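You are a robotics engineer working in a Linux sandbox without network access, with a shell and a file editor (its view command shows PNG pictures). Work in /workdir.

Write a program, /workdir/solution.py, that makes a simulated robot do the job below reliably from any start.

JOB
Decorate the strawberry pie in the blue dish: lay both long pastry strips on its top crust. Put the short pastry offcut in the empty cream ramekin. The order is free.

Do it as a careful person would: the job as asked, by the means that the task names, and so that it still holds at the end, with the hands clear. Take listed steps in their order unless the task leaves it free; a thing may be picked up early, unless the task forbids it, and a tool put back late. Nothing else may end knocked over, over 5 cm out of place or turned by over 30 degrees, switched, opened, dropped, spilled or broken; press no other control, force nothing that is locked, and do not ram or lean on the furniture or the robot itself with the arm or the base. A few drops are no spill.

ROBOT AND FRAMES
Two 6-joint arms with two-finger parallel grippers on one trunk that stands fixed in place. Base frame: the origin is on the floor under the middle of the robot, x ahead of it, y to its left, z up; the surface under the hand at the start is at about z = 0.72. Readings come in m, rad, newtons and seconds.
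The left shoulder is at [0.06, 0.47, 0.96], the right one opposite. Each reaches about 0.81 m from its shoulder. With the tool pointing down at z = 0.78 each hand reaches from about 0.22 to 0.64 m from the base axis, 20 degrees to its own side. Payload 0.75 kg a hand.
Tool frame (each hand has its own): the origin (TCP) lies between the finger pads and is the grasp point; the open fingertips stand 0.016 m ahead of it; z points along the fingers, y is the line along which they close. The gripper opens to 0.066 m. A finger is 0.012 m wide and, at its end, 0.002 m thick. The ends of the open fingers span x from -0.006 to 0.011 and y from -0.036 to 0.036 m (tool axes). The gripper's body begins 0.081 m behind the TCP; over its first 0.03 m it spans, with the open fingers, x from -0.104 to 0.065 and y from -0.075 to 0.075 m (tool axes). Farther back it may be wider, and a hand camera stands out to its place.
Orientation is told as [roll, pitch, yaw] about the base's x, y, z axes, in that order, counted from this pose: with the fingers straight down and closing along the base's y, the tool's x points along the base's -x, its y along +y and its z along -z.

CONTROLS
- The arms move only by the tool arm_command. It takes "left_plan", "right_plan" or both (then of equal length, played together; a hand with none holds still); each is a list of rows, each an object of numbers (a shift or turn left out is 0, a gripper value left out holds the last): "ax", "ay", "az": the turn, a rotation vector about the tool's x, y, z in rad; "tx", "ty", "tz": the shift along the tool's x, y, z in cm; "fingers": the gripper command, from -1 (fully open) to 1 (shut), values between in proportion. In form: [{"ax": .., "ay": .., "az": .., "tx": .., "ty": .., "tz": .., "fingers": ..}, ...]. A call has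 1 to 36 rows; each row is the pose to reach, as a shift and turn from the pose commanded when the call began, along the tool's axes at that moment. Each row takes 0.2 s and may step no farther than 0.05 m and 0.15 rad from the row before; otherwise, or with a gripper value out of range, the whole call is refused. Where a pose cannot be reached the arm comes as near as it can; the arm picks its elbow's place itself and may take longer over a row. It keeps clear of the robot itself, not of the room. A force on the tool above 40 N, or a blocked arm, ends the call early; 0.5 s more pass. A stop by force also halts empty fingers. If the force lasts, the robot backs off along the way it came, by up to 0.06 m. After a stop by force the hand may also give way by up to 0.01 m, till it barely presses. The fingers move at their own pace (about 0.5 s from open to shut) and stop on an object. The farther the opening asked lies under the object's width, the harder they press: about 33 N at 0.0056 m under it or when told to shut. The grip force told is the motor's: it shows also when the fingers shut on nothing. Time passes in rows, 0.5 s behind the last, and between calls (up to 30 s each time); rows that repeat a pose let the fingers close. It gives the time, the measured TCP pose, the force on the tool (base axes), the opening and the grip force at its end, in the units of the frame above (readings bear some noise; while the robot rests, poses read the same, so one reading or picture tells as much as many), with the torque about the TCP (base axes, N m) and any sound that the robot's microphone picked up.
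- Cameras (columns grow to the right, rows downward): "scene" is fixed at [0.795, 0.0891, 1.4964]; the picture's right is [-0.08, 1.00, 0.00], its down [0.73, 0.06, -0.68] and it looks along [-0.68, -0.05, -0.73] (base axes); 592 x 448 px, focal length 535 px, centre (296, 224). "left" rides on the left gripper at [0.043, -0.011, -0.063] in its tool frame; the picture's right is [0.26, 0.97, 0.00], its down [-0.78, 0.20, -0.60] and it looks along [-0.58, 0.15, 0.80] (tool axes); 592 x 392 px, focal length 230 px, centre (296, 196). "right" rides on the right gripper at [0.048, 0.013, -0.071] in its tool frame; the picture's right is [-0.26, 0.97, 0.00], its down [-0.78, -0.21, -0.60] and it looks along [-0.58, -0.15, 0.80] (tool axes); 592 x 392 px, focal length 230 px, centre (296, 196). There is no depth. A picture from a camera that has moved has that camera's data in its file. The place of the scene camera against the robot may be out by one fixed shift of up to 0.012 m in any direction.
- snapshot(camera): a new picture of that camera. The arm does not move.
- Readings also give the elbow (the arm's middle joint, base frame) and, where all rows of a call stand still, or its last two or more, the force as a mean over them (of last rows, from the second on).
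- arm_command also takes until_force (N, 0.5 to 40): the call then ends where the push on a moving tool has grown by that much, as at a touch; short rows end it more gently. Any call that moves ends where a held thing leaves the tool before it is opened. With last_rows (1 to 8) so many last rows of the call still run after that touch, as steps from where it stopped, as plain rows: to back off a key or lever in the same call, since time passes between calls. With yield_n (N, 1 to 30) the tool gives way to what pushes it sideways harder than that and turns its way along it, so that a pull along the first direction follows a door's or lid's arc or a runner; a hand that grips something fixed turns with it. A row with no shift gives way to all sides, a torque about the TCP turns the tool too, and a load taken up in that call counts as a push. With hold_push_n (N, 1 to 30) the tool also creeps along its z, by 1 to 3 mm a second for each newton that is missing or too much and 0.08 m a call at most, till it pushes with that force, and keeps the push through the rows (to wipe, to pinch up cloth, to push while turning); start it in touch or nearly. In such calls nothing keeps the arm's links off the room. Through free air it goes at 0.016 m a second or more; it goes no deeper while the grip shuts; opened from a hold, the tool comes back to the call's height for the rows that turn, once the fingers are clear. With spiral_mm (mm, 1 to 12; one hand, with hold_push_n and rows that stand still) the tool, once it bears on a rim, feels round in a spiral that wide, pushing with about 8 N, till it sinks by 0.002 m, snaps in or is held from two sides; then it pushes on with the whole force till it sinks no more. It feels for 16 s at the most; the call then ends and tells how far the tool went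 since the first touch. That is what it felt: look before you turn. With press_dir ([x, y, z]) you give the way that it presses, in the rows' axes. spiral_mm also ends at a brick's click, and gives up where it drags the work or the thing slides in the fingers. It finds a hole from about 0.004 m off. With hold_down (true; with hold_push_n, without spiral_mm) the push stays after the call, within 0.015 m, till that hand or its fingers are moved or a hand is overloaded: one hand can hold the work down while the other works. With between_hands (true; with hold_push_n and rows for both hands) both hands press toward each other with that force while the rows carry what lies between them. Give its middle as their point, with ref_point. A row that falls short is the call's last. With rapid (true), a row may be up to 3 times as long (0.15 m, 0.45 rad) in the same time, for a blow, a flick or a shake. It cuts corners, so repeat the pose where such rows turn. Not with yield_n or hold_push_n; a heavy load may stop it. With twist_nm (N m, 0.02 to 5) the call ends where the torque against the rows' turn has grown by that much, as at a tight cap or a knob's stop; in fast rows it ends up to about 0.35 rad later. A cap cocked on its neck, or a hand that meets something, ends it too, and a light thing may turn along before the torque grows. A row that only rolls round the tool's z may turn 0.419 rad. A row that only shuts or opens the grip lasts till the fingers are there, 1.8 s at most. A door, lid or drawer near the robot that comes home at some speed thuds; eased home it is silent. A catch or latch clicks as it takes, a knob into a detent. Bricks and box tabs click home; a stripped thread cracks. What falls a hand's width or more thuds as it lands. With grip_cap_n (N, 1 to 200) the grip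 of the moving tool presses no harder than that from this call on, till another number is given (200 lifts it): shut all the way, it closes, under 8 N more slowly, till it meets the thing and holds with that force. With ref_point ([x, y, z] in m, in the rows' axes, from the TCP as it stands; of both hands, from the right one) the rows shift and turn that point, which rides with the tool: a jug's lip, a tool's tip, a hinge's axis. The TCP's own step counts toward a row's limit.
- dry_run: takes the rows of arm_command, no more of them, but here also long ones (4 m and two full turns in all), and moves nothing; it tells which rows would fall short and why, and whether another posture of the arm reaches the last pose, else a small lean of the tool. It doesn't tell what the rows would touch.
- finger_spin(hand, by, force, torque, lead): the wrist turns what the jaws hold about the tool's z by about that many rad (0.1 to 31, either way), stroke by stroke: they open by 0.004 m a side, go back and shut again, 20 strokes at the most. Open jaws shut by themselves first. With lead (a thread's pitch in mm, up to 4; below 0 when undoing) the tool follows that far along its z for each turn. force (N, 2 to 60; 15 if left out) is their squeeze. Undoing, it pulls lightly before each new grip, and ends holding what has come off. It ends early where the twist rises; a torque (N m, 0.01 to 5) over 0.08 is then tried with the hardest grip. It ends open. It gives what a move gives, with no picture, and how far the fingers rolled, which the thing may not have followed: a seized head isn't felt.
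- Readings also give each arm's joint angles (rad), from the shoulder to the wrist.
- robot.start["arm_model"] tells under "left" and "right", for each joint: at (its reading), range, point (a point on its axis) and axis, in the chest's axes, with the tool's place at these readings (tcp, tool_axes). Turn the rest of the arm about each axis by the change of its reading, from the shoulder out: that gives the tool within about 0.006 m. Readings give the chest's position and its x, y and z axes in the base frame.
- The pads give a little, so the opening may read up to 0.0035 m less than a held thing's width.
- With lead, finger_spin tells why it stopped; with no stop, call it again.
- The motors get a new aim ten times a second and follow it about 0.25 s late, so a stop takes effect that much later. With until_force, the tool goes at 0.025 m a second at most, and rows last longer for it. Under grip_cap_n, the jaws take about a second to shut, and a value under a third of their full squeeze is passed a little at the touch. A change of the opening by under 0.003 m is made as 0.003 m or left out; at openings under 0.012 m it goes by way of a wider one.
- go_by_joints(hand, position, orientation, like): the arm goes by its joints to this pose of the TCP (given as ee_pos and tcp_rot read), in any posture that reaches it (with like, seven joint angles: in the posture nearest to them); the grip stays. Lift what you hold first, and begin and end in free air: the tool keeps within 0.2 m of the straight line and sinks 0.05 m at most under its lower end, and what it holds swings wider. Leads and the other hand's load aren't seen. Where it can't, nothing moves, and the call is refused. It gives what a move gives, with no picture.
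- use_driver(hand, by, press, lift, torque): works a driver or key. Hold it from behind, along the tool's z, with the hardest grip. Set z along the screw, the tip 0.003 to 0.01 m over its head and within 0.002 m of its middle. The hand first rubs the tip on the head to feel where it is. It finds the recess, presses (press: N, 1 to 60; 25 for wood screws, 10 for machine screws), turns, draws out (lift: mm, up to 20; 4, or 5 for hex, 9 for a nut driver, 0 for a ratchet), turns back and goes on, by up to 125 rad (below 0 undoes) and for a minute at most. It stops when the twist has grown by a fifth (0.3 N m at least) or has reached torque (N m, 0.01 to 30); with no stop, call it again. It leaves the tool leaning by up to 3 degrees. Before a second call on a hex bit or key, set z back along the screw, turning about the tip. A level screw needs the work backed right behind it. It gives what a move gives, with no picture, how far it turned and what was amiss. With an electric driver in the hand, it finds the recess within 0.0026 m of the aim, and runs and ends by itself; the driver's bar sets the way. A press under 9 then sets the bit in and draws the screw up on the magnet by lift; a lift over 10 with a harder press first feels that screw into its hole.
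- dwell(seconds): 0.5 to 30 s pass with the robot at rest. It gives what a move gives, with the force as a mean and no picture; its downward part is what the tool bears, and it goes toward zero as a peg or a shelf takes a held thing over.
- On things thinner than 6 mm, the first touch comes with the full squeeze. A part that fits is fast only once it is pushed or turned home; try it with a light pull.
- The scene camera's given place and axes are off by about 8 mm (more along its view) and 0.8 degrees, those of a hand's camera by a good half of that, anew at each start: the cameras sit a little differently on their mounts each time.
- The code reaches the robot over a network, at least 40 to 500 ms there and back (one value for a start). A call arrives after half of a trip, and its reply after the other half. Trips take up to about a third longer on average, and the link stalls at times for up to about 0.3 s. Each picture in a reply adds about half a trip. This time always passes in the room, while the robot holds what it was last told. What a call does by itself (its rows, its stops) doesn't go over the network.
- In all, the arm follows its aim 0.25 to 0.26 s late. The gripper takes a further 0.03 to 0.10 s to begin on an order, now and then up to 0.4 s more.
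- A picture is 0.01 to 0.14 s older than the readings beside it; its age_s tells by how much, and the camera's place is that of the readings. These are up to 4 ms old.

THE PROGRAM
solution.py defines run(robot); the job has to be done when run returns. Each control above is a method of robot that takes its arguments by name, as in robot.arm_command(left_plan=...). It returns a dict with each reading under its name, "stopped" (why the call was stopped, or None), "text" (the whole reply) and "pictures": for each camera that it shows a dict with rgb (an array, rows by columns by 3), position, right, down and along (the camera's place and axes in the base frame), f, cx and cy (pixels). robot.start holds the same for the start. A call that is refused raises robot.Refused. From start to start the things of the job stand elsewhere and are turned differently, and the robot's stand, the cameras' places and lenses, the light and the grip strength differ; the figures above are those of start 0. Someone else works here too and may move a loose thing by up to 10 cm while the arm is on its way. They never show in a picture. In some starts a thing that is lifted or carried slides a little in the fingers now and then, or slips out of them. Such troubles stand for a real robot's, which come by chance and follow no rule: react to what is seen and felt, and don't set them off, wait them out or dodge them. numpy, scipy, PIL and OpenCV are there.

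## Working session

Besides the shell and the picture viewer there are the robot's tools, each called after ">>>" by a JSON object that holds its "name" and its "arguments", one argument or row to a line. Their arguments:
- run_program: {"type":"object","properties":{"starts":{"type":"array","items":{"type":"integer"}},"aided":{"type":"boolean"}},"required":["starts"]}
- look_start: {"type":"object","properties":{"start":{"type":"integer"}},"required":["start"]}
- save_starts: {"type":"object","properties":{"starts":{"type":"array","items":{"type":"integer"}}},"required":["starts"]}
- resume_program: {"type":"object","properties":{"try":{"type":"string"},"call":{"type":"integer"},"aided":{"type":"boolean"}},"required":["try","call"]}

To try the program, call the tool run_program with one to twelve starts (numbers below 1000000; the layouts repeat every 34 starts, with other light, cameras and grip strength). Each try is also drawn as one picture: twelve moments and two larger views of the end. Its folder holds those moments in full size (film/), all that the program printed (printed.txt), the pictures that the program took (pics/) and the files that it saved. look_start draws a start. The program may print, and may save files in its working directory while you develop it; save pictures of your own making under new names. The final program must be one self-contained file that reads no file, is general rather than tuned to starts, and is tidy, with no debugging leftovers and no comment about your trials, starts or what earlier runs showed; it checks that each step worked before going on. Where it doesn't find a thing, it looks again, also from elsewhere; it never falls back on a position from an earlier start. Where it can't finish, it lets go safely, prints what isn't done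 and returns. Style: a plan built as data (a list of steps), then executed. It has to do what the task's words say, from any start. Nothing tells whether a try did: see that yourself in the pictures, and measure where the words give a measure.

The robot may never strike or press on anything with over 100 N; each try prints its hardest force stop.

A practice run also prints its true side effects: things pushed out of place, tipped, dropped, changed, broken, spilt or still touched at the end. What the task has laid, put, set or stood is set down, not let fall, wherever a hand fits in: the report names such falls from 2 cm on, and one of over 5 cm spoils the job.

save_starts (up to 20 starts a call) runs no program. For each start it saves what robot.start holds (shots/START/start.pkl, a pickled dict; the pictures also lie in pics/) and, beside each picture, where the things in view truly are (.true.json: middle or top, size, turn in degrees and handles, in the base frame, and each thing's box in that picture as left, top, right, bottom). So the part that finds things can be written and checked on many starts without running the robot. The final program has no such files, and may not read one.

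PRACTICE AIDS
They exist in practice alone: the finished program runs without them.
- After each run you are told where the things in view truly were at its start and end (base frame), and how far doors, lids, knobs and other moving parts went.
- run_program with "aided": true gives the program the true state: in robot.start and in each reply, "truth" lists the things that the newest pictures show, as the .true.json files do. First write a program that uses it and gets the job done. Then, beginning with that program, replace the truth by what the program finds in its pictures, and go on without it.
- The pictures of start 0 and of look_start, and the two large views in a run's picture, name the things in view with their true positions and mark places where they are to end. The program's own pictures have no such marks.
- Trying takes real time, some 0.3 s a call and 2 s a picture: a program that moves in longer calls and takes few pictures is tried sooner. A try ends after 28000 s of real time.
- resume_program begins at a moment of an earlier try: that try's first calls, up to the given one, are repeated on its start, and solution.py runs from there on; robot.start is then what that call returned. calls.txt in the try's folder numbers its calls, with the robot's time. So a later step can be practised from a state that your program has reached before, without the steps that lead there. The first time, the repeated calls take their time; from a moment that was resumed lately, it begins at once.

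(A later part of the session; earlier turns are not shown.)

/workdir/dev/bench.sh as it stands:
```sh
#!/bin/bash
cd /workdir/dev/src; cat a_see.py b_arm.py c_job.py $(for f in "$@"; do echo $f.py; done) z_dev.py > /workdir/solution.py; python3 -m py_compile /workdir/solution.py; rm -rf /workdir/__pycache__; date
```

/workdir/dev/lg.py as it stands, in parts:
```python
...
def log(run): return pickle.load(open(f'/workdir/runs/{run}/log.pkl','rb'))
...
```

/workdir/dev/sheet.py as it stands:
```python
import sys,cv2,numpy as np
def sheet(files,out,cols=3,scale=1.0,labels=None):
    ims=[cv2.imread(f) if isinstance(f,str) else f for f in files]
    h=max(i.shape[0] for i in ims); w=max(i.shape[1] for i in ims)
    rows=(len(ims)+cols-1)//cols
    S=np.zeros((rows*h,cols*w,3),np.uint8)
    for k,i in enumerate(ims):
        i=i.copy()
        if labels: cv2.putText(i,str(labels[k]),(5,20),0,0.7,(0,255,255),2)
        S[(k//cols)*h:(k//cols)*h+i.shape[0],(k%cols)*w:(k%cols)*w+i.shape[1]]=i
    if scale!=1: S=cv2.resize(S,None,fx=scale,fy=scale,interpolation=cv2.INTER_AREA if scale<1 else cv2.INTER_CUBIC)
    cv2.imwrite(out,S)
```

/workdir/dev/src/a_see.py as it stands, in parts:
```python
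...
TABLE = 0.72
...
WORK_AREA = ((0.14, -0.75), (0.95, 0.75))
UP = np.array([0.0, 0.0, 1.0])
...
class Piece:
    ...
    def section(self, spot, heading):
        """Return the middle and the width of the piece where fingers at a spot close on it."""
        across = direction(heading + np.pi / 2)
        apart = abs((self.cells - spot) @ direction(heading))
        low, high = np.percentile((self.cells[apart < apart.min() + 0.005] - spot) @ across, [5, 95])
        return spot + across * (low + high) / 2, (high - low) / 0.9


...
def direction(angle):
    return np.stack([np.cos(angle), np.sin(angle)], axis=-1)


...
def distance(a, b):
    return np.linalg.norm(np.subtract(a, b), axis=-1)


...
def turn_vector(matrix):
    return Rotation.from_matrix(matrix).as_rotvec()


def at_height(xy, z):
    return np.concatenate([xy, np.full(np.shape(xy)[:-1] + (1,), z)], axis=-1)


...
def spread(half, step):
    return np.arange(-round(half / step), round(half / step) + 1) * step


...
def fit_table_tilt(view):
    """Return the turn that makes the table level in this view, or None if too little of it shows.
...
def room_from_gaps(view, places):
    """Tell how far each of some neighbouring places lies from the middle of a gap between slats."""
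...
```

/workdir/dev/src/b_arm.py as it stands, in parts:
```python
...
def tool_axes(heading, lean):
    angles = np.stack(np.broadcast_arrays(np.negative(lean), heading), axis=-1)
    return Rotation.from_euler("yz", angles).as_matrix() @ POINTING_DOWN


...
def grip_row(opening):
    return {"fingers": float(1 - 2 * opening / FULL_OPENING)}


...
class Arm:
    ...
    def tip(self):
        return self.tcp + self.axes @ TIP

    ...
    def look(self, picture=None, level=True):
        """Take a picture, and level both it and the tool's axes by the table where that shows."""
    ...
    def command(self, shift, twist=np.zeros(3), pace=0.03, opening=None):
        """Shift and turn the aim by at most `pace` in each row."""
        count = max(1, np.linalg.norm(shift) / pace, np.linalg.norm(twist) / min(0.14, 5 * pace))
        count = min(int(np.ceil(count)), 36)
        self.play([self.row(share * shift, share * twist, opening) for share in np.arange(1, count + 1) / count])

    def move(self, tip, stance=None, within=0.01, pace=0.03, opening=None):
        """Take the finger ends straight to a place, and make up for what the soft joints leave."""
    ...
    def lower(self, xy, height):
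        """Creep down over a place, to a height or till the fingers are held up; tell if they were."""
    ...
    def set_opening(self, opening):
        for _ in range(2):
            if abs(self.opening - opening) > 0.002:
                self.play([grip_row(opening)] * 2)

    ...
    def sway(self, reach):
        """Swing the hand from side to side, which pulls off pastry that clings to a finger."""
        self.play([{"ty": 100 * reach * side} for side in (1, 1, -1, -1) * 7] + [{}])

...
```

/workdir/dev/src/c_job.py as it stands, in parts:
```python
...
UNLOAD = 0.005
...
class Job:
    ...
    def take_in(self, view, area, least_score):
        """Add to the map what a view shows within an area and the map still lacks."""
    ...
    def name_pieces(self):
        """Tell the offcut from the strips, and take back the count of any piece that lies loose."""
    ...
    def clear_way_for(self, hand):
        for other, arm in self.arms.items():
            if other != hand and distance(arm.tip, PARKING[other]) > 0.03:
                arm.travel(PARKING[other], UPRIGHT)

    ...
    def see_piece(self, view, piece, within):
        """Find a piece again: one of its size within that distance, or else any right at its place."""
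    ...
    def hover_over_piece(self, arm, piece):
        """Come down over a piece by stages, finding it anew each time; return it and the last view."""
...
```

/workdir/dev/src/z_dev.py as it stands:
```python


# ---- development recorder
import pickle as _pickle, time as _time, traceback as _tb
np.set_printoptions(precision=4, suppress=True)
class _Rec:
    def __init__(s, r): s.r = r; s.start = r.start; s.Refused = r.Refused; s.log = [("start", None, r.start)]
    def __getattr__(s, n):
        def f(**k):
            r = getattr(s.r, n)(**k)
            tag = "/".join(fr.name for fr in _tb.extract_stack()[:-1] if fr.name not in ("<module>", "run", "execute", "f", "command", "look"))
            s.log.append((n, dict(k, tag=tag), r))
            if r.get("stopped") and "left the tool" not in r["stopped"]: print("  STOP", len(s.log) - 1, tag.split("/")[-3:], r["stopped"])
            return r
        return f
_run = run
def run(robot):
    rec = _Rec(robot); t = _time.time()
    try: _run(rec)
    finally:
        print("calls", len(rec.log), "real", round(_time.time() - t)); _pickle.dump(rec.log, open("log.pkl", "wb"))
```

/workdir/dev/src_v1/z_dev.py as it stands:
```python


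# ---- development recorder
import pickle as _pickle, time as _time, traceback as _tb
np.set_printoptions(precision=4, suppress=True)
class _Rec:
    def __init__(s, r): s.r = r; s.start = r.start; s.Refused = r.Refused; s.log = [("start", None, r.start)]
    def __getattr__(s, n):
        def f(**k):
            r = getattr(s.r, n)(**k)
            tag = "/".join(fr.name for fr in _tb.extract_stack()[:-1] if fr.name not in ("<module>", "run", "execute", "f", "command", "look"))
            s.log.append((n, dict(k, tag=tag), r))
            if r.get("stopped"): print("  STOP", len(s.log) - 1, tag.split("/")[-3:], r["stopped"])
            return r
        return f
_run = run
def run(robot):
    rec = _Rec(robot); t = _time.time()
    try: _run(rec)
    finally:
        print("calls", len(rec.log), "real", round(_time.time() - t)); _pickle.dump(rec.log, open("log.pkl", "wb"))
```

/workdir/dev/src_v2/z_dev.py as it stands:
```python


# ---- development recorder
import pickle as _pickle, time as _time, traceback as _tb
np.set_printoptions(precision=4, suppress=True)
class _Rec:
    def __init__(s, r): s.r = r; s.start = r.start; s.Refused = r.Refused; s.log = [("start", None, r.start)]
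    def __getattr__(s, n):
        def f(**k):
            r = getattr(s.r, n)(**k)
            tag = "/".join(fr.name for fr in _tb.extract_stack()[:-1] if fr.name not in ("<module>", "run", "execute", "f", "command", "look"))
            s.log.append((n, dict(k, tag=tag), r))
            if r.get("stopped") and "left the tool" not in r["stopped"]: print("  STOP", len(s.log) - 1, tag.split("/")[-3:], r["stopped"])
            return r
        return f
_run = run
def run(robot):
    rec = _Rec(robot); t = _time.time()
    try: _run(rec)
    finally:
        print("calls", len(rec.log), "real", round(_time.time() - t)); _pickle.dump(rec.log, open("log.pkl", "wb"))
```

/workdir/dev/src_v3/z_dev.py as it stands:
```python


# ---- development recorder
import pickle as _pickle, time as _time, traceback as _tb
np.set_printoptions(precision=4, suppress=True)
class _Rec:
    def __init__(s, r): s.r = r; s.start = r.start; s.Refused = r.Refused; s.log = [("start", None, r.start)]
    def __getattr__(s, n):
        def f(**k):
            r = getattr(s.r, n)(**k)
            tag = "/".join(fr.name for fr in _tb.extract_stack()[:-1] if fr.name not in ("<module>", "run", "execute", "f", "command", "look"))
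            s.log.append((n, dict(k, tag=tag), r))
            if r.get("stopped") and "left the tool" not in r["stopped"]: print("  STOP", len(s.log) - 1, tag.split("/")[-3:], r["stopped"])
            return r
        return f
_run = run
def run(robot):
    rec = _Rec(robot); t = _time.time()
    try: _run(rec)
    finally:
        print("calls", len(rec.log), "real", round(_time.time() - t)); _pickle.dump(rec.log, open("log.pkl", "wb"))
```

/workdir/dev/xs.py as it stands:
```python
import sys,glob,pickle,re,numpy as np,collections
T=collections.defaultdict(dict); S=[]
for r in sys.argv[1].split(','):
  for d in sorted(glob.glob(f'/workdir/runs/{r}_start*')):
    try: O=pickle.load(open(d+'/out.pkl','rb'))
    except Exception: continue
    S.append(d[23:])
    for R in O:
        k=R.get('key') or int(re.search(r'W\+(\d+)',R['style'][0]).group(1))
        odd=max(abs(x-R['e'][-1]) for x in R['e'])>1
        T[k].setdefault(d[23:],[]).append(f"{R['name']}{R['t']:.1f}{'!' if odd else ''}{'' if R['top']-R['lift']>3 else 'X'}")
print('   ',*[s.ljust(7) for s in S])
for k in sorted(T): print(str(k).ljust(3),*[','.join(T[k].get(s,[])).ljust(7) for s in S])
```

View /workdir/dev/view/a.png

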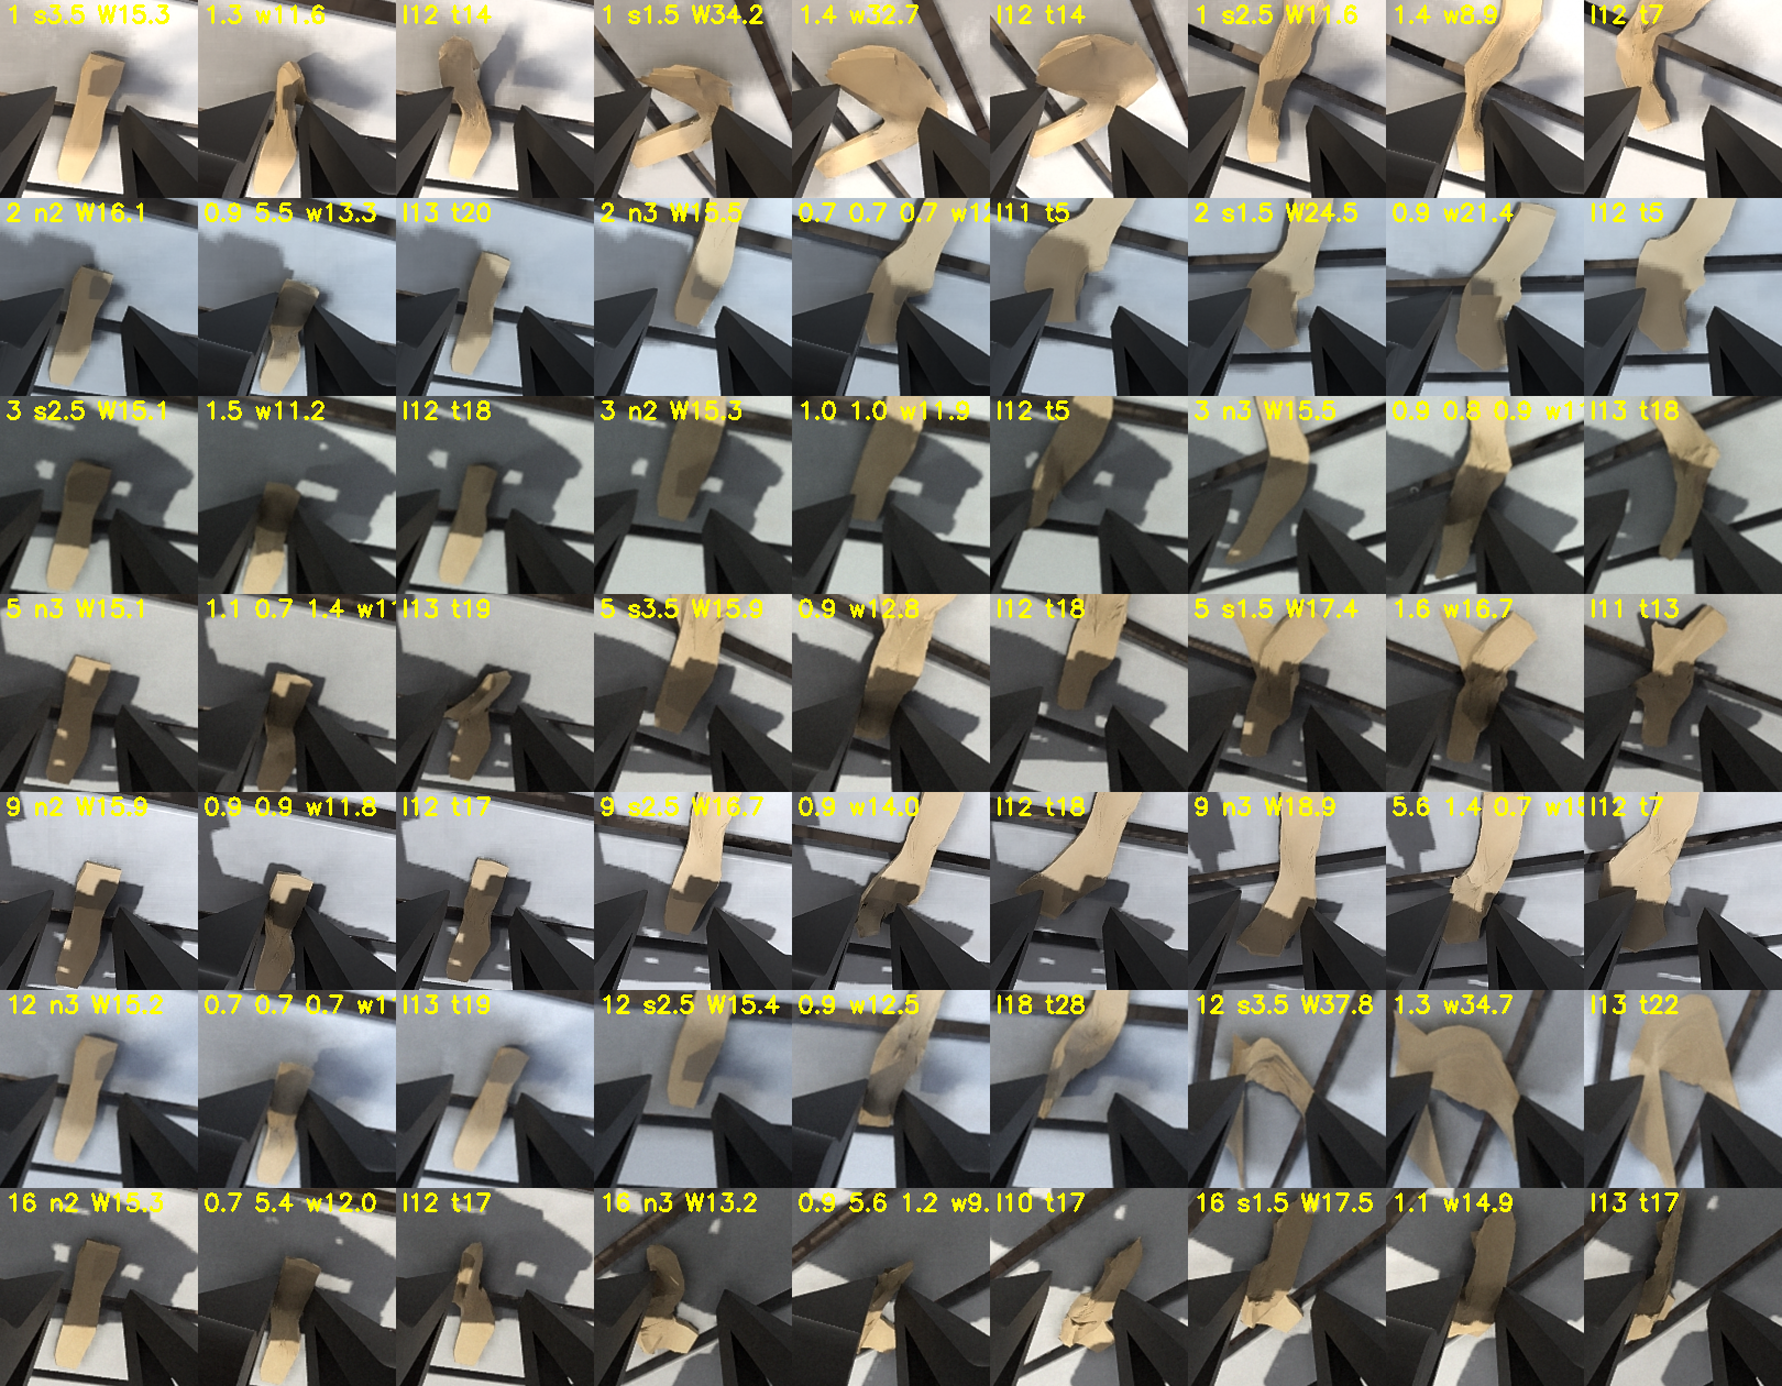

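```bash
cd /workdir/dev/src && cat > w15.py <<'EOF'


def run(robot):
    job = Job(robot); job.take_in(job.scene, WORK_AREA, 0.45); job.name_pieces(); arm = job.arms["left"]; job.clear_way_for("left")
    G = lambda w, **k: dict(grip_row(w / 1000), **k)
    def go(rows, **k):
        t = arm.reading["time"]; arm.reading = robot.arm_command(left_plan=rows, **k); return arm.reading["time"] - t
    def true():
        r = robot.snapshot(camera="left"); T = [x for x in r["truth"] if x["name"] == "pastry strip"]
        return r["pictures"]["left"]["rgb"], (min(T, key=lambda x: distance(x["centre"], arm.tip))["top_z"] - TABLE) * 1000
    rng = np.random.default_rng(int(abs(robot.start["left_wrist_force"][0]) * 1e5) + SEED); out = []
    strips = sorted([p for p in job.loose if p.kind == "strip"], key=lambda p: p.xy[0])
    for name, piece in zip("AB", strips):
        for d in (0.005, -0.022, 0.025):
            R = dict(draw(lambda *a: a[rng.integers(len(a))], name), name=name, d=d, pics=[])
            try:
                piece, view = job.hover_over_piece(arm, piece); ahead = direction(arm.stance.heading); across = direction(arm.stance.heading + np.pi / 2)
                offsets = spread(0.016, 0.001); side = -np.sign(offsets[room_from_gaps(view, piece.xy + offsets[:, None] * ahead).argmin()]) or 1
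                spot = piece.xy + side * d * ahead
                arm.set_opening(R["open"] / 1000)
                arm.move(at_height(spot, TABLE + 0.016), within=0.005, pace=0.015)
                v = arm.look(level=False); close_up = job.see_piece(v, piece, 0.02) or piece; R["pics"].append(v.rgb)
                spot, W = close_up.section(spot, arm.stance.heading); R["W"] = W = W * 1000
                arm.lower(spot, TABLE - 0.012); R["lat0"] = (spot - arm.tip[:2]) @ across * 1000; arm.command(UNLOAD * UP)
            except Setback as e:
                print(e); break
            R["lat1"] = (spot - arm.tip[:2]) @ across * 1000; R["z"] = (arm.tip[2] - TABLE) * 1000
            v = arm.look(level=False); R["pics"].append(v.rgb); R["view"] = (v.position, v.axes, v.focal, arm.tcp, arm.axes, arm.opening)
            tilt = fit_table_tilt(v); R["tilt"] = None if tilt is None else np.degrees(turn_vector(tool_axes(arm.stance.heading, 0).T @ tilt @ arm.axes))
            now = job.see_piece(v, piece, 0.03); R["lat2"] = np.nan
            if now: R["lat2"] = (now.section(arm.tip[:2], arm.stance.heading)[0] - arm.tip[:2]) @ across * 1000
            lat = min(go([{}]), go([{}])) - 0.7
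            R["t"] = go([G(W - R["sq"])]) - lat; go([{}]); go([{}]); R["w"] = arm.opening * 1000; R["pics"].append(true()[0])
            z0 = arm.tip[2]; arm.command(0.014 * UP)
            for _ in range(8):
                if arm.tip[2] < z0 + 0.010: arm.command(0.004 * UP)
            im, R["top"] = true(); R["pics"].append(im); R["lift"] = (arm.tip[2] - z0) * 1000; R["held"] = R["top"] - R["lift"] > 2.5
            if R["held"]: arm.lower(spot, z0 + 0.003)
            go([G(40)]); arm.move(at_height(spot, TABLE + 0.022), within=0.005, pace=0.015)
            im, R["top2"] = true(); R["pics"].append(im); R["stuck"] = R["top2"] > (arm.tip[2] - TABLE) * 1000 - 5
            R["pics"] = [np.array(p[40:260, 186:426]) for p in R["pics"]]; out.append(R)
            if R["stuck"]: arm.sway(0.024); break
    _pickle.dump(out, open("out.pkl", "wb"))
EOF
cat > m.py <<'EOF'
SEED = 0
def draw(c, name): return dict(open=c(26, 38), sq=3.3)
EOF
cat > ../xw.py <<'EOF'
import sys,glob,pickle,numpy as np,collections
sys.path.insert(0,'/workdir/dev')
from sheet import sheet
def load(runs):
    A=[]
    for r in runs.split(','):
      for d in sorted(glob.glob(f'/workdir/runs/{r}_start*')):
        try: O=pickle.load(open(d+'/out.pkl','rb'))
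        except Exception: continue
        A+=[dict(R,start=d[23:]) for R in O]
    return A
def res(R): return ('.' if R['t']<1.22 else 'h' if R['t']<4 else 'L')+('' if R['held'] else 'X')+('S' if R['stuck'] else '')
if __name__=='__main__':
    A=load(sys.argv[1]); keys=sys.argv[2].split(','); T=collections.defaultdict(list)
    for R in A: T[(R['name'],)+tuple(R[k] for k in keys)].append(R)
    f=sys.argv[3] if len(sys.argv)>3 else "''"
    for k in sorted(T): print(*k,':',*[res(R)+('m' if R['d']==0.005 else '')+eval(f) for R in T[k]])
EOF
cd /workdir && dev/bench.sh w15 m
```

```text
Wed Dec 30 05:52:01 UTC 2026
```

>>> {"name": "run_program", "arguments": {
  "starts": [0,1,2,3,5,7,9,11,12,16],
  "aided": true
}}

```text
start 0: the program ran to its end; ended at 241 s after 257 calls; force stops 0; side effects: none; picture: runs/048_start0/film.png
truly, at the start (base frame, m): pastry offcut middle [0.379, -0.07, 0.722]; ramekin middle [0.255, -0.263, 0.743], turned -52.0 degrees; pastry strip middle [0.349, 0.028, 0.722]; strawberry pie middle [0.372, 0.337, 0.753]; pastry strip middle [0.449, 0.035, 0.722]; pie dish middle [0.372, 0.334, 0.751], turned 0.0 degrees; baking sheet middle [0.39, 0.33, 0.729], turned 0.0 degrees
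truly, at the end (base frame, m): pastry offcut middle [0.379, -0.07, 0.722]; ramekin middle [0.255, -0.263, 0.743], turned -52.0 degrees; pastry strip middle [0.351, 0.027, 0.723]; strawberry pie middle [0.372, 0.337, 0.753]; pastry strip middle [0.453, 0.02, 0.724]; baking sheet middle [0.39, 0.33, 0.729], turned 0.0 degrees; pie dish middle [0.372, 0.334, 0.751], turned 0.0 degrees; glass measuring jug middle [0.8, -0.05, 0.779], turned -90.0 degrees; spatula middle [0.803, -0.234, 0.827], turned -164.0 degrees; glass measuring jug middle [0.807, -0.247, 0.779], turned -58.0 degrees
calls 258 real 368

start 1: the program ran to its end; ended at 281 s after 249 calls; force stops 0; side effects: strip is still touched; picture: runs/048_start1/film.png
truly, at the start (base frame, m): pastry offcut middle [0.379, -0.07, 0.722]; ramekin middle [0.327, -0.271, 0.743], turned -156.0 degrees; pastry strip middle [0.349, 0.028, 0.722]; strawberry pie middle [0.372, 0.337, 0.753]; pastry strip middle [0.449, 0.035, 0.722]; pie dish middle [0.372, 0.334, 0.751], turned 0.0 degrees; baking sheet middle [0.39, 0.33, 0.729], turned 0.0 degrees
truly, at the end (base frame, m): pastry offcut middle [0.379, -0.07, 0.722]; ramekin middle [0.327, -0.271, 0.743], turned -156.0 degrees; pastry strip middle [0.35, 0.025, 0.722]; strawberry pie middle [0.372, 0.337, 0.753]; pastry strip middle [0.444, 0.028, 0.724]; baking sheet middle [0.39, 0.33, 0.729], turned 0.0 degrees; pie dish middle [0.372, 0.334, 0.751], turned 0.0 degrees; spatula middle [0.803, -0.234, 0.827], turned -164.0 degrees; glass measuring jug middle [0.807, -0.247, 0.779], turned -58.0 degrees
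calls 250 real 469

start 2: the program ran to its end; ended at 243 s after 201 calls; force stops 0; side effects: none; picture: runs/048_start2/film.png
truly, at the start (base frame, m): pastry offcut middle [0.379, -0.07, 0.722]; ramekin middle [0.354, -0.291, 0.743], turned -179.0 degrees; pastry strip middle [0.349, 0.028, 0.722]; strawberry pie middle [0.372, 0.337, 0.753]; pastry strip middle [0.449, 0.035, 0.722]; pie dish middle [0.372, 0.334, 0.751], turned 0.0 degrees; baking sheet middle [0.39, 0.33, 0.729], turned 0.0 degrees
truly, at the end (base frame, m): pastry offcut middle [0.379, -0.07, 0.722]; ramekin middle [0.354, -0.291, 0.743], turned -179.0 degrees; pastry strip middle [0.348, 0.027, 0.723]; strawberry pie middle [0.372, 0.337, 0.753]; pastry strip middle [0.455, 0.036, 0.723]; baking sheet middle [0.39, 0.33, 0.729], turned 0.0 degrees; pie dish middle [0.372, 0.334, 0.751], turned 0.0 degrees; spatula middle [0.803, -0.234, 0.827], turned -164.0 degrees; dough ball middle [0.555, -0.668, 0.753]
calls 202 real 417

start 3: the program ran to its end; ended at 160 s after 153 calls; force stops 0; side effects: none; picture: runs/048_start3/film.png
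truly, at the start (base frame, m): pastry offcut middle [0.379, -0.07, 0.722]; ramekin middle [0.28, -0.134, 0.743], turned 69.0 degrees; pastry strip middle [0.349, 0.028, 0.722]; strawberry pie middle [0.372, 0.337, 0.753]; pastry strip middle [0.449, 0.035, 0.722]; pie dish middle [0.372, 0.334, 0.751], turned 0.0 degrees; baking sheet middle [0.39, 0.33, 0.729], turned 0.0 degrees
truly, at the end (base frame, m): pastry offcut middle [0.379, -0.07, 0.722]; ramekin middle [0.28, -0.134, 0.743], turned 69.0 degrees; pastry strip middle [0.35, 0.031, 0.722]; strawberry pie middle [0.372, 0.337, 0.753]; pastry strip middle [0.453, 0.035, 0.722]; baking sheet middle [0.39, 0.33, 0.729], turned 0.0 degrees; pie dish middle [0.372, 0.334, 0.751], turned 0.0 degrees; spatula middle [0.803, -0.234, 0.827], turned -164.0 degrees; glass measuring jug middle [0.807, -0.247, 0.779], turned -58.0 degrees
calls 154 real 276

start 5: the program ran to its end; ended at 189 s after 200 calls; force stops 0; side effects: none; picture: runs/048_start5/film.png
truly, at the start (base frame, m): pastry offcut middle [0.379, -0.02, 0.722]; ramekin middle [0.329, -0.122, 0.743], turned -89.0 degrees; pastry strip middle [0.349, 0.078, 0.722]; strawberry pie middle [0.372, 0.387, 0.753]; pastry strip middle [0.449, 0.085, 0.722]; pie dish middle [0.372, 0.384, 0.751], turned 0.0 degrees; baking sheet middle [0.39, 0.38, 0.729], turned 0.0 degrees
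truly, at the end (base frame, m): pastry offcut middle [0.379, -0.02, 0.722]; ramekin middle [0.329, -0.122, 0.743], turned -89.0 degrees; pastry strip middle [0.351, 0.077, 0.722]; strawberry pie middle [0.372, 0.387, 0.753]; pastry strip middle [0.457, 0.08, 0.723]; baking sheet middle [0.39, 0.38, 0.729], turned 0.0 degrees; pie dish middle [0.372, 0.384, 0.751], turned 0.0 degrees; glass measuring jug middle [0.8, 0.0, 0.779], turned -90.0 degrees; dough ball middle [0.555, -0.618, 0.753]; spatula middle [0.803, -0.184, 0.827], turned -164.0 degrees; pastry board middle [0.55, -0.62, 0.728], turned -88.0 degrees
calls 201 real 337

start 7: the program ran to its end; ended at 174 s after 225 calls; force stops 0; side effects: none; picture: runs/048_start7/film.png
truly, at the start (base frame, m): pastry offcut middle [0.379, -0.07, 0.722]; ramekin middle [0.258, -0.24, 0.743], turned 50.0 degrees; pastry strip middle [0.349, 0.028, 0.722]; strawberry pie middle [0.372, 0.337, 0.753]; pastry strip middle [0.449, 0.035, 0.722]; pie dish middle [0.372, 0.334, 0.751], turned 0.0 degrees; baking sheet middle [0.39, 0.33, 0.729], turned 0.0 degrees
truly, at the end (base frame, m): pastry offcut middle [0.379, -0.07, 0.722]; ramekin middle [0.258, -0.24, 0.743], turned 50.0 degrees; pastry strip middle [0.349, 0.03, 0.723]; strawberry pie middle [0.372, 0.337, 0.753]; pastry strip middle [0.452, 0.031, 0.722]; baking sheet middle [0.39, 0.33, 0.729], turned 0.0 degrees; pie dish middle [0.372, 0.334, 0.751], turned 0.0 degrees; spatula middle [0.803, -0.234, 0.827], turned -164.0 degrees; glass measuring jug middle [0.807, -0.247, 0.779], turned -58.0 degrees
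calls 226 real 263

start 9: the program ran to its end; ended at 136 s after 156 calls; force stops 0; side effects: none; picture: runs/048_start9/film.png
truly, at the start (base frame, m): pastry offcut middle [0.379, -0.07, 0.722]; ramekin middle [0.275, -0.206, 0.743], turned -97.0 degrees; pastry strip middle [0.349, 0.028, 0.722]; strawberry pie middle [0.372, 0.337, 0.753]; pastry strip middle [0.449, 0.035, 0.722]; pie dish middle [0.372, 0.334, 0.751], turned 0.0 degrees; baking sheet middle [0.39, 0.33, 0.729], turned 0.0 degrees
truly, at the end (base frame, m): pastry offcut middle [0.379, -0.07, 0.722]; ramekin middle [0.275, -0.206, 0.743], turned -97.0 degrees; pastry strip middle [0.352, 0.026, 0.722]; strawberry pie middle [0.372, 0.337, 0.753]; pastry strip middle [0.465, 0.025, 0.724]; baking sheet middle [0.39, 0.33, 0.729], turned 0.0 degrees; pie dish middle [0.372, 0.334, 0.751], turned 0.0 degrees; glass measuring jug middle [0.8, -0.05, 0.779], turned -90.0 degrees; spatula middle [0.803, -0.234, 0.827], turned -164.0 degrees; glass measuring jug middle [0.807, -0.247, 0.779], turned -58.0 degrees
calls 157 real 279

start 11: the program ran to its end; ended at 139 s after 174 calls; force stops 0; side effects: strip is still touched; picture: runs/048_start11/film.png
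truly, at the start (base frame, m): pastry offcut middle [0.379, -0.07, 0.722]; ramekin middle [0.256, -0.147, 0.743], turned -174.0 degrees; pastry strip middle [0.349, 0.028, 0.722]; strawberry pie middle [0.372, 0.337, 0.753]; pastry strip middle [0.449, 0.035, 0.722]; pie dish middle [0.372, 0.334, 0.751], turned 0.0 degrees; baking sheet middle [0.39, 0.33, 0.729], turned 0.0 degrees
truly, at the end (base frame, m): pastry offcut middle [0.379, -0.07, 0.722]; ramekin middle [0.256, -0.147, 0.743], turned -174.0 degrees; pastry strip middle [0.35, 0.027, 0.723]; strawberry pie middle [0.372, 0.337, 0.753]; pastry strip middle [0.487, 0.012, 0.729]; baking sheet middle [0.39, 0.33, 0.729], turned 0.0 degrees; glass measuring jug middle [0.8, -0.05, 0.779], turned -90.0 degrees; pie dish middle [0.372, 0.334, 0.751], turned 0.0 degrees; spatula middle [0.803, -0.234, 0.827], turned -164.0 degrees; glass measuring jug middle [0.807, -0.247, 0.779], turned -58.0 degrees
calls 175 real 286

start 12: the program ran to its end; ended at 194 s after 213 calls; force stops 0; side effects: none; picture: runs/048_start12/film.png
truly, at the start (base frame, m): pastry offcut middle [0.379, -0.07, 0.722]; ramekin middle [0.381, -0.213, 0.743], turned 15.0 degrees; pastry strip middle [0.349, 0.028, 0.722]; strawberry pie middle [0.372, 0.337, 0.753]; pastry strip middle [0.449, 0.035, 0.722]; pie dish middle [0.372, 0.334, 0.751], turned 0.0 degrees; baking sheet middle [0.39, 0.33, 0.729], turned 0.0 degrees
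truly, at the end (base frame, m): pastry offcut middle [0.379, -0.07, 0.722]; ramekin middle [0.381, -0.213, 0.743], turned 15.0 degrees; pastry strip middle [0.347, 0.029, 0.723]; strawberry pie middle [0.372, 0.337, 0.753]; pastry strip middle [0.458, 0.026, 0.723]; baking sheet middle [0.39, 0.33, 0.729], turned 0.0 degrees; pie dish middle [0.372, 0.334, 0.751], turned 0.0 degrees; spatula middle [0.803, -0.234, 0.827], turned -164.0 degrees; glass measuring jug middle [0.807, -0.247, 0.779], turned -58.0 degrees; mixing spoon middle [0.85, -0.242, 0.821], turned 115.0 degrees
calls 214 real 331

start 16: the program ran to its end; ended at 247 s after 238 calls; force stops 0; side effects: none; picture: runs/048_start16/film.png
truly, at the start (base frame, m): pastry offcut middle [0.379, -0.02, 0.722]; ramekin middle [0.237, -0.075, 0.743], turned 63.0 degrees; pastry strip middle [0.349, 0.078, 0.722]; strawberry pie middle [0.372, 0.387, 0.753]; pastry strip middle [0.449, 0.085, 0.722]; pie dish middle [0.372, 0.384, 0.751], turned 0.0 degrees; baking sheet middle [0.39, 0.38, 0.729], turned 0.0 degrees
truly, at the end (base frame, m): pastry offcut middle [0.379, -0.02, 0.722]; ramekin middle [0.237, -0.075, 0.743], turned 63.0 degrees; pastry strip middle [0.349, 0.079, 0.722]; strawberry pie middle [0.372, 0.387, 0.753]; pastry strip middle [0.455, 0.08, 0.722]; baking sheet middle [0.39, 0.38, 0.729], turned 0.0 degrees; pie dish middle [0.372, 0.384, 0.751], turned 0.0 degrees; glass measuring jug middle [0.8, 0.0, 0.779], turned -90.0 degrees; spatula middle [0.803, -0.184, 0.827], turned -164.0 degrees; dough ball middle [0.555, -0.618, 0.753]; pastry board middle [0.55, -0.62, 0.728], turned -88.0 degrees; glass measuring jug middle [0.807, -0.197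, 0.779], turned -58.0 degrees
calls 239 real 399
```

```bash
cd /workdir && python3 dev/xw.py 048 open "'(%+.0f %+.0f %s)'%(R['lat1'],R['lat2'],'' if R['tilt'] is None else '%+.0f,%+.0f'%tuple(R['tilt'][:2]))"
```

```text
A 26 : Lm(+1 +1 +0,-2) hX(-1 -0 -0,-2) .m(-1 +1 -0,-3) .(+0 +2 -1,-2) .m(-0 -0 -0,-2) hXm(+1 +3 -0,-2) .(-0 +1 -0,-2) .(-2 -2 +0,-2) hm(-0 +0 +0,-2) .m(-1 +0 -0,-3) L(-0 +0 +0,-2) .(-1 +0 -0,-2)
A 38 : hX(+0 +1 +0,-2) L(-0 +1 +0,-2) .(-2 -1 -0,-2) h(+1 +1 +0,-2) .(-0 +2 +0,-2) .m(-1 -1 -0,-2) hX(+0 +1 -0,-2) hm(-0 -0 -0,-2) L(+0 +1 -0,-2) L(-2 -1 -0,-2) h(-1 -1 -0,-2) hX(-1 -0 -0,-2) .m(-1 -1 -0,-2) .(+1 +1 +1,-2) .(+0 +1 -0,-2) hXm(-1 -0 -0,-3) .(-0 +1 -0,-2) hX(+0 +1 -0,-3)
B 26 : .m(-0 -0 +0,-2) .XS(+4 +5 -0,-2) .Sm(+0 +1 +0,-2) .m(+2 +4 -0,-2) .(-0 -0 -1,-3) .S(-1 -1 -0,-2) .XSm(-0 -0 +0,-2) .X(+6 +5 -0,-2) .Sm(+0 +0 -0,-3)
B 38 : .(-2 -2 -0,-3) .S(+7 +4 -1,-2) .m(-0 +0 +0,-1) .(-1 -1 +0,-2) .X(-0 -0 +0,-14) .XS(-2 -1 +0,-14) .m(+1 +1 -0,-2) .(-2 -2 -0,-2) hXm(+0 +1 +0,-2) .m(+0 +1 -0,-2) hS(-2 -1 -0,-2) .m(-1 -1 -0,-2) .(-1 -1 -0,-2)
```

```bash
cd /workdir && cat > dev/xv.py <<'EOF'
import sys
sys.path.insert(0,'/workdir/dev')
from xw import *
A=[R for R in load(sys.argv[1]) if eval(sys.argv[2])]
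ims,labs=[],[]
for R in A:
    for j,p in enumerate(R['pics'][1:]):
        ims.append(p[30:190,30:210][...,::-1]); labs.append([f"{R['start']} {R['name']} o{R['open']} {res(R)}",f"W{R['W']:.1f}>{R['w']:.1f} z{R['z']:.1f}",'',''][j])
sheet(ims,'/workdir/dev/view/a.png',8,1.2,labs)
EOF
python3 dev/xv.py 048 "R['name']=='B' and (R['d']==0.005 or R['stuck'])"
```

```text
(no output)
```

View /workdir/dev/view/a.png

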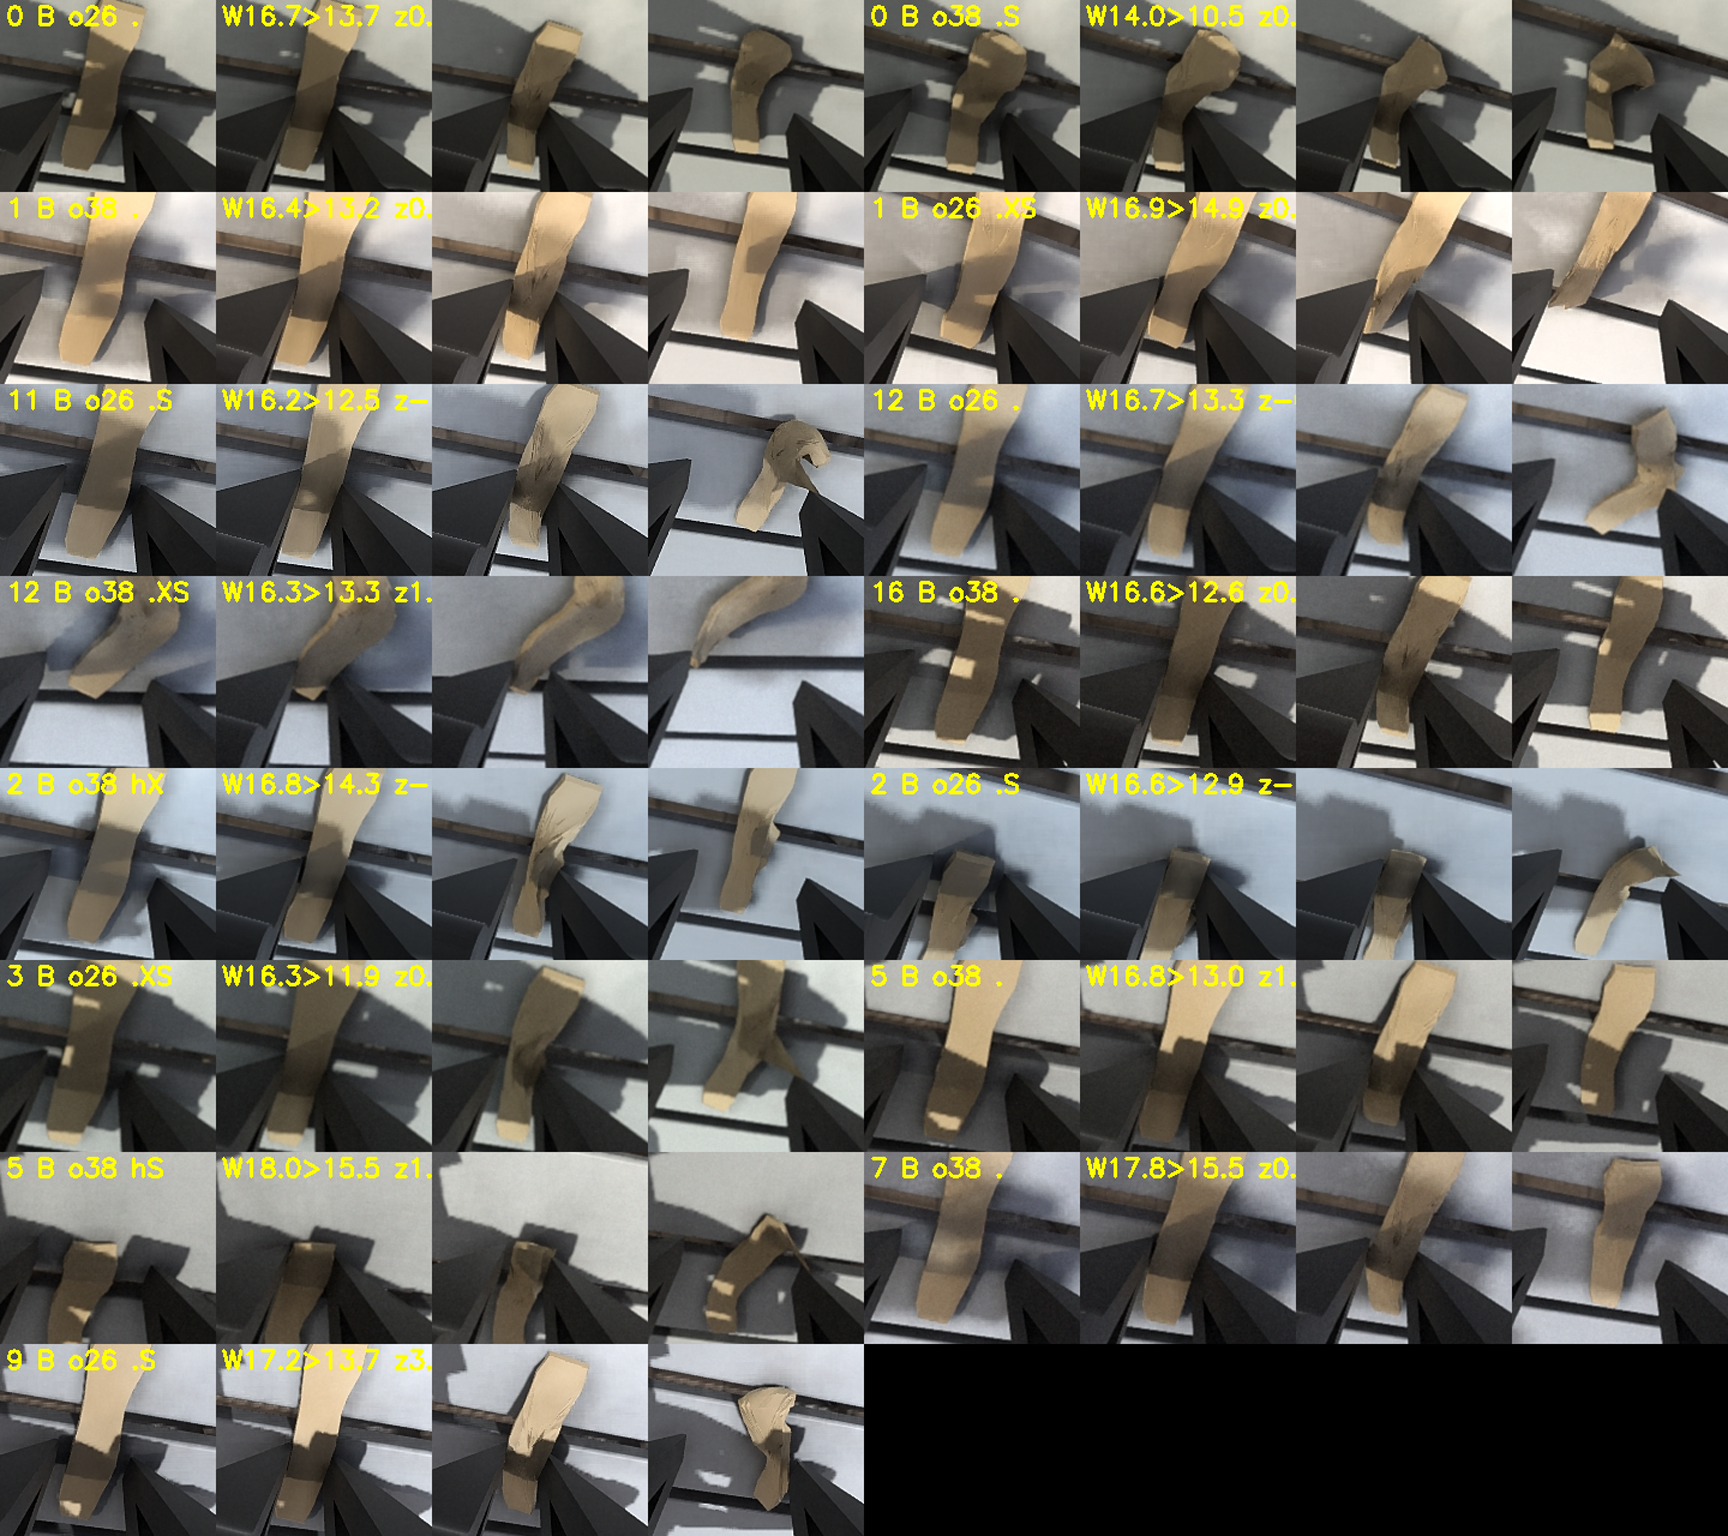

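```bash
cd /workdir && python3 dev/xs.py 046; python3 - <<'EOF'
import sys; sys.path.insert(0,'dev')
from xw import *
for R in sorted(load('048'),key=lambda R:(R['name'],R['open'],R['W'])):
    print(f"{R['name']}{R['open']} W{R['W']:.1f} t{R['t']:.1f} e{R['w']-R['W']+3.3:+.1f}{'' if R['held'] else 'X'}",end=' | ')
print()
from lg import log
L=log('048_start0')
print([ (r['text'][-300:]) for n,k,r in L if n=='arm_command' and list(k.get('left_plan',[{}])[0])==['fingers']][1])
EOF
```

```text
    2       39      46      56      61      9      
2   B0.8    A1.5X   B1.0    B0.9X   B1.0    B0.6   
5   B0.8    A0.8    B0.8    A1.1    B0.8    B1.0X  
8   A1.6    B5.6    B0.8    A1.0    B0.8X   B0.9X  
11  A5.4    B1.7    A1.4X   A0.7    A0.8    A1.0   
14  B5.5    B0.8X   A0.9    B0.9    A5.6    A0.8   
17  A1.3    A1.5    B1.0    A1.6X   B1.0X   A5.4   
20  A5.6    B1.0    A5.4    B0.9    A0.8    B0.9   
23  B0.9    A1.0    A0.9    B5.5    A1.7X   A1.1   
A26 W12.9 t0.9 e+0.0 | A26 W13.0 t0.9 e+0.5 | A26 W13.1 t1.4 e-0.8X | A26 W13.2 t5.5 e+0.4 | A26 W13.2 t1.6 e-0.2 | A26 W13.8 t0.9 e-0.1 | A26 W14.7 t0.9 e-0.1 | A26 W14.9 t0.8 e+0.0 | A26 W14.9 t0.9 e-1.2 | A26 W15.0 t5.6 e+0.3 | A26 W15.1 t1.6 e+1.0X | A26 W15.5 t0.8 e-0.4 | A38 W13.2 t0.9 e-0.0 | A38 W13.3 t0.9 e+0.3 | A38 W13.6 t1.3 e-0.6X | A38 W13.8 t1.3 e-0.3 | A38 W14.2 t1.7 e+0.3X | A38 W14.3 t1.2 e+0.0 | A38 W14.4 t5.4 e+0.5 | A38 W14.5 t0.9 e+0.0 | A38 W14.7 t1.4 e-0.1 | A38 W14.8 t5.6 e+0.1 | A38 W14.8 t2.7 e-0.3 | A38 W14.9 t1.6 e+0.4X | A38 W15.0 t1.4 e+0.1X | A38 W15.1 t1.4 e+0.1X | A38 W15.2 t1.1 e-1.1 | A38 W15.2 t0.9 e-0.6 | A38 W15.3 t0.8 e-0.0 | A38 W15.5 t5.4 e+0.4 | B26 W15.5 t1.0 e-0.4 | B26 W15.6 t0.8 e-0.3X | B26 W16.2 t1.2 e-0.4 | B26 W16.3 t0.7 e-1.1X | B26 W16.6 t0.7 e-0.4 | B26 W16.7 t0.9 e-0.1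 | B26 W16.7 t0.9 e+0.3 | B26 W16.9 t1.0 e+1.3X | B26 W17.2 t1.0 e-0.2 | B38 W14.0 t0.8 e-0.2 | B38 W16.3 t0.9 e+0.3X | B38 W16.4 t0.9 e+0.1 | B38 W16.6 t0.9 e-0.7 | B38 W16.6 t0.9 e-0.4 | B38 W16.8 t1.6 e+0.8X | B38 W16.8 t0.9 e-0.5 | B38 W17.2 t0.9 e-0.1 | B38 W17.8 t1.0 e+1.0 | B38 W18.0 t1.7 e+0.8 | B38 W19.4 t0.9 e+0.4 | B38 W20.6 t1.0 e-0.1X | B38 W20.9 t1.0 e-0.2 | 
659
right_grasp_force: 0.1
right_joint angles: [0.257, -0.421, 0.0, 2.241, 0.073, 1.314, 0.239]
right_elbow: [-0.0062, -0.4869, 1.258]
left joints allow a turn about the tool's z of: [2.443, -3.491]
chest position: [-0.0, -0.0001, 0.96]
chest axes: [[1.0, 0.0, 0.0], [0.0, 1.0, 0.0], [0.0, 0.0, 1.0]]
```

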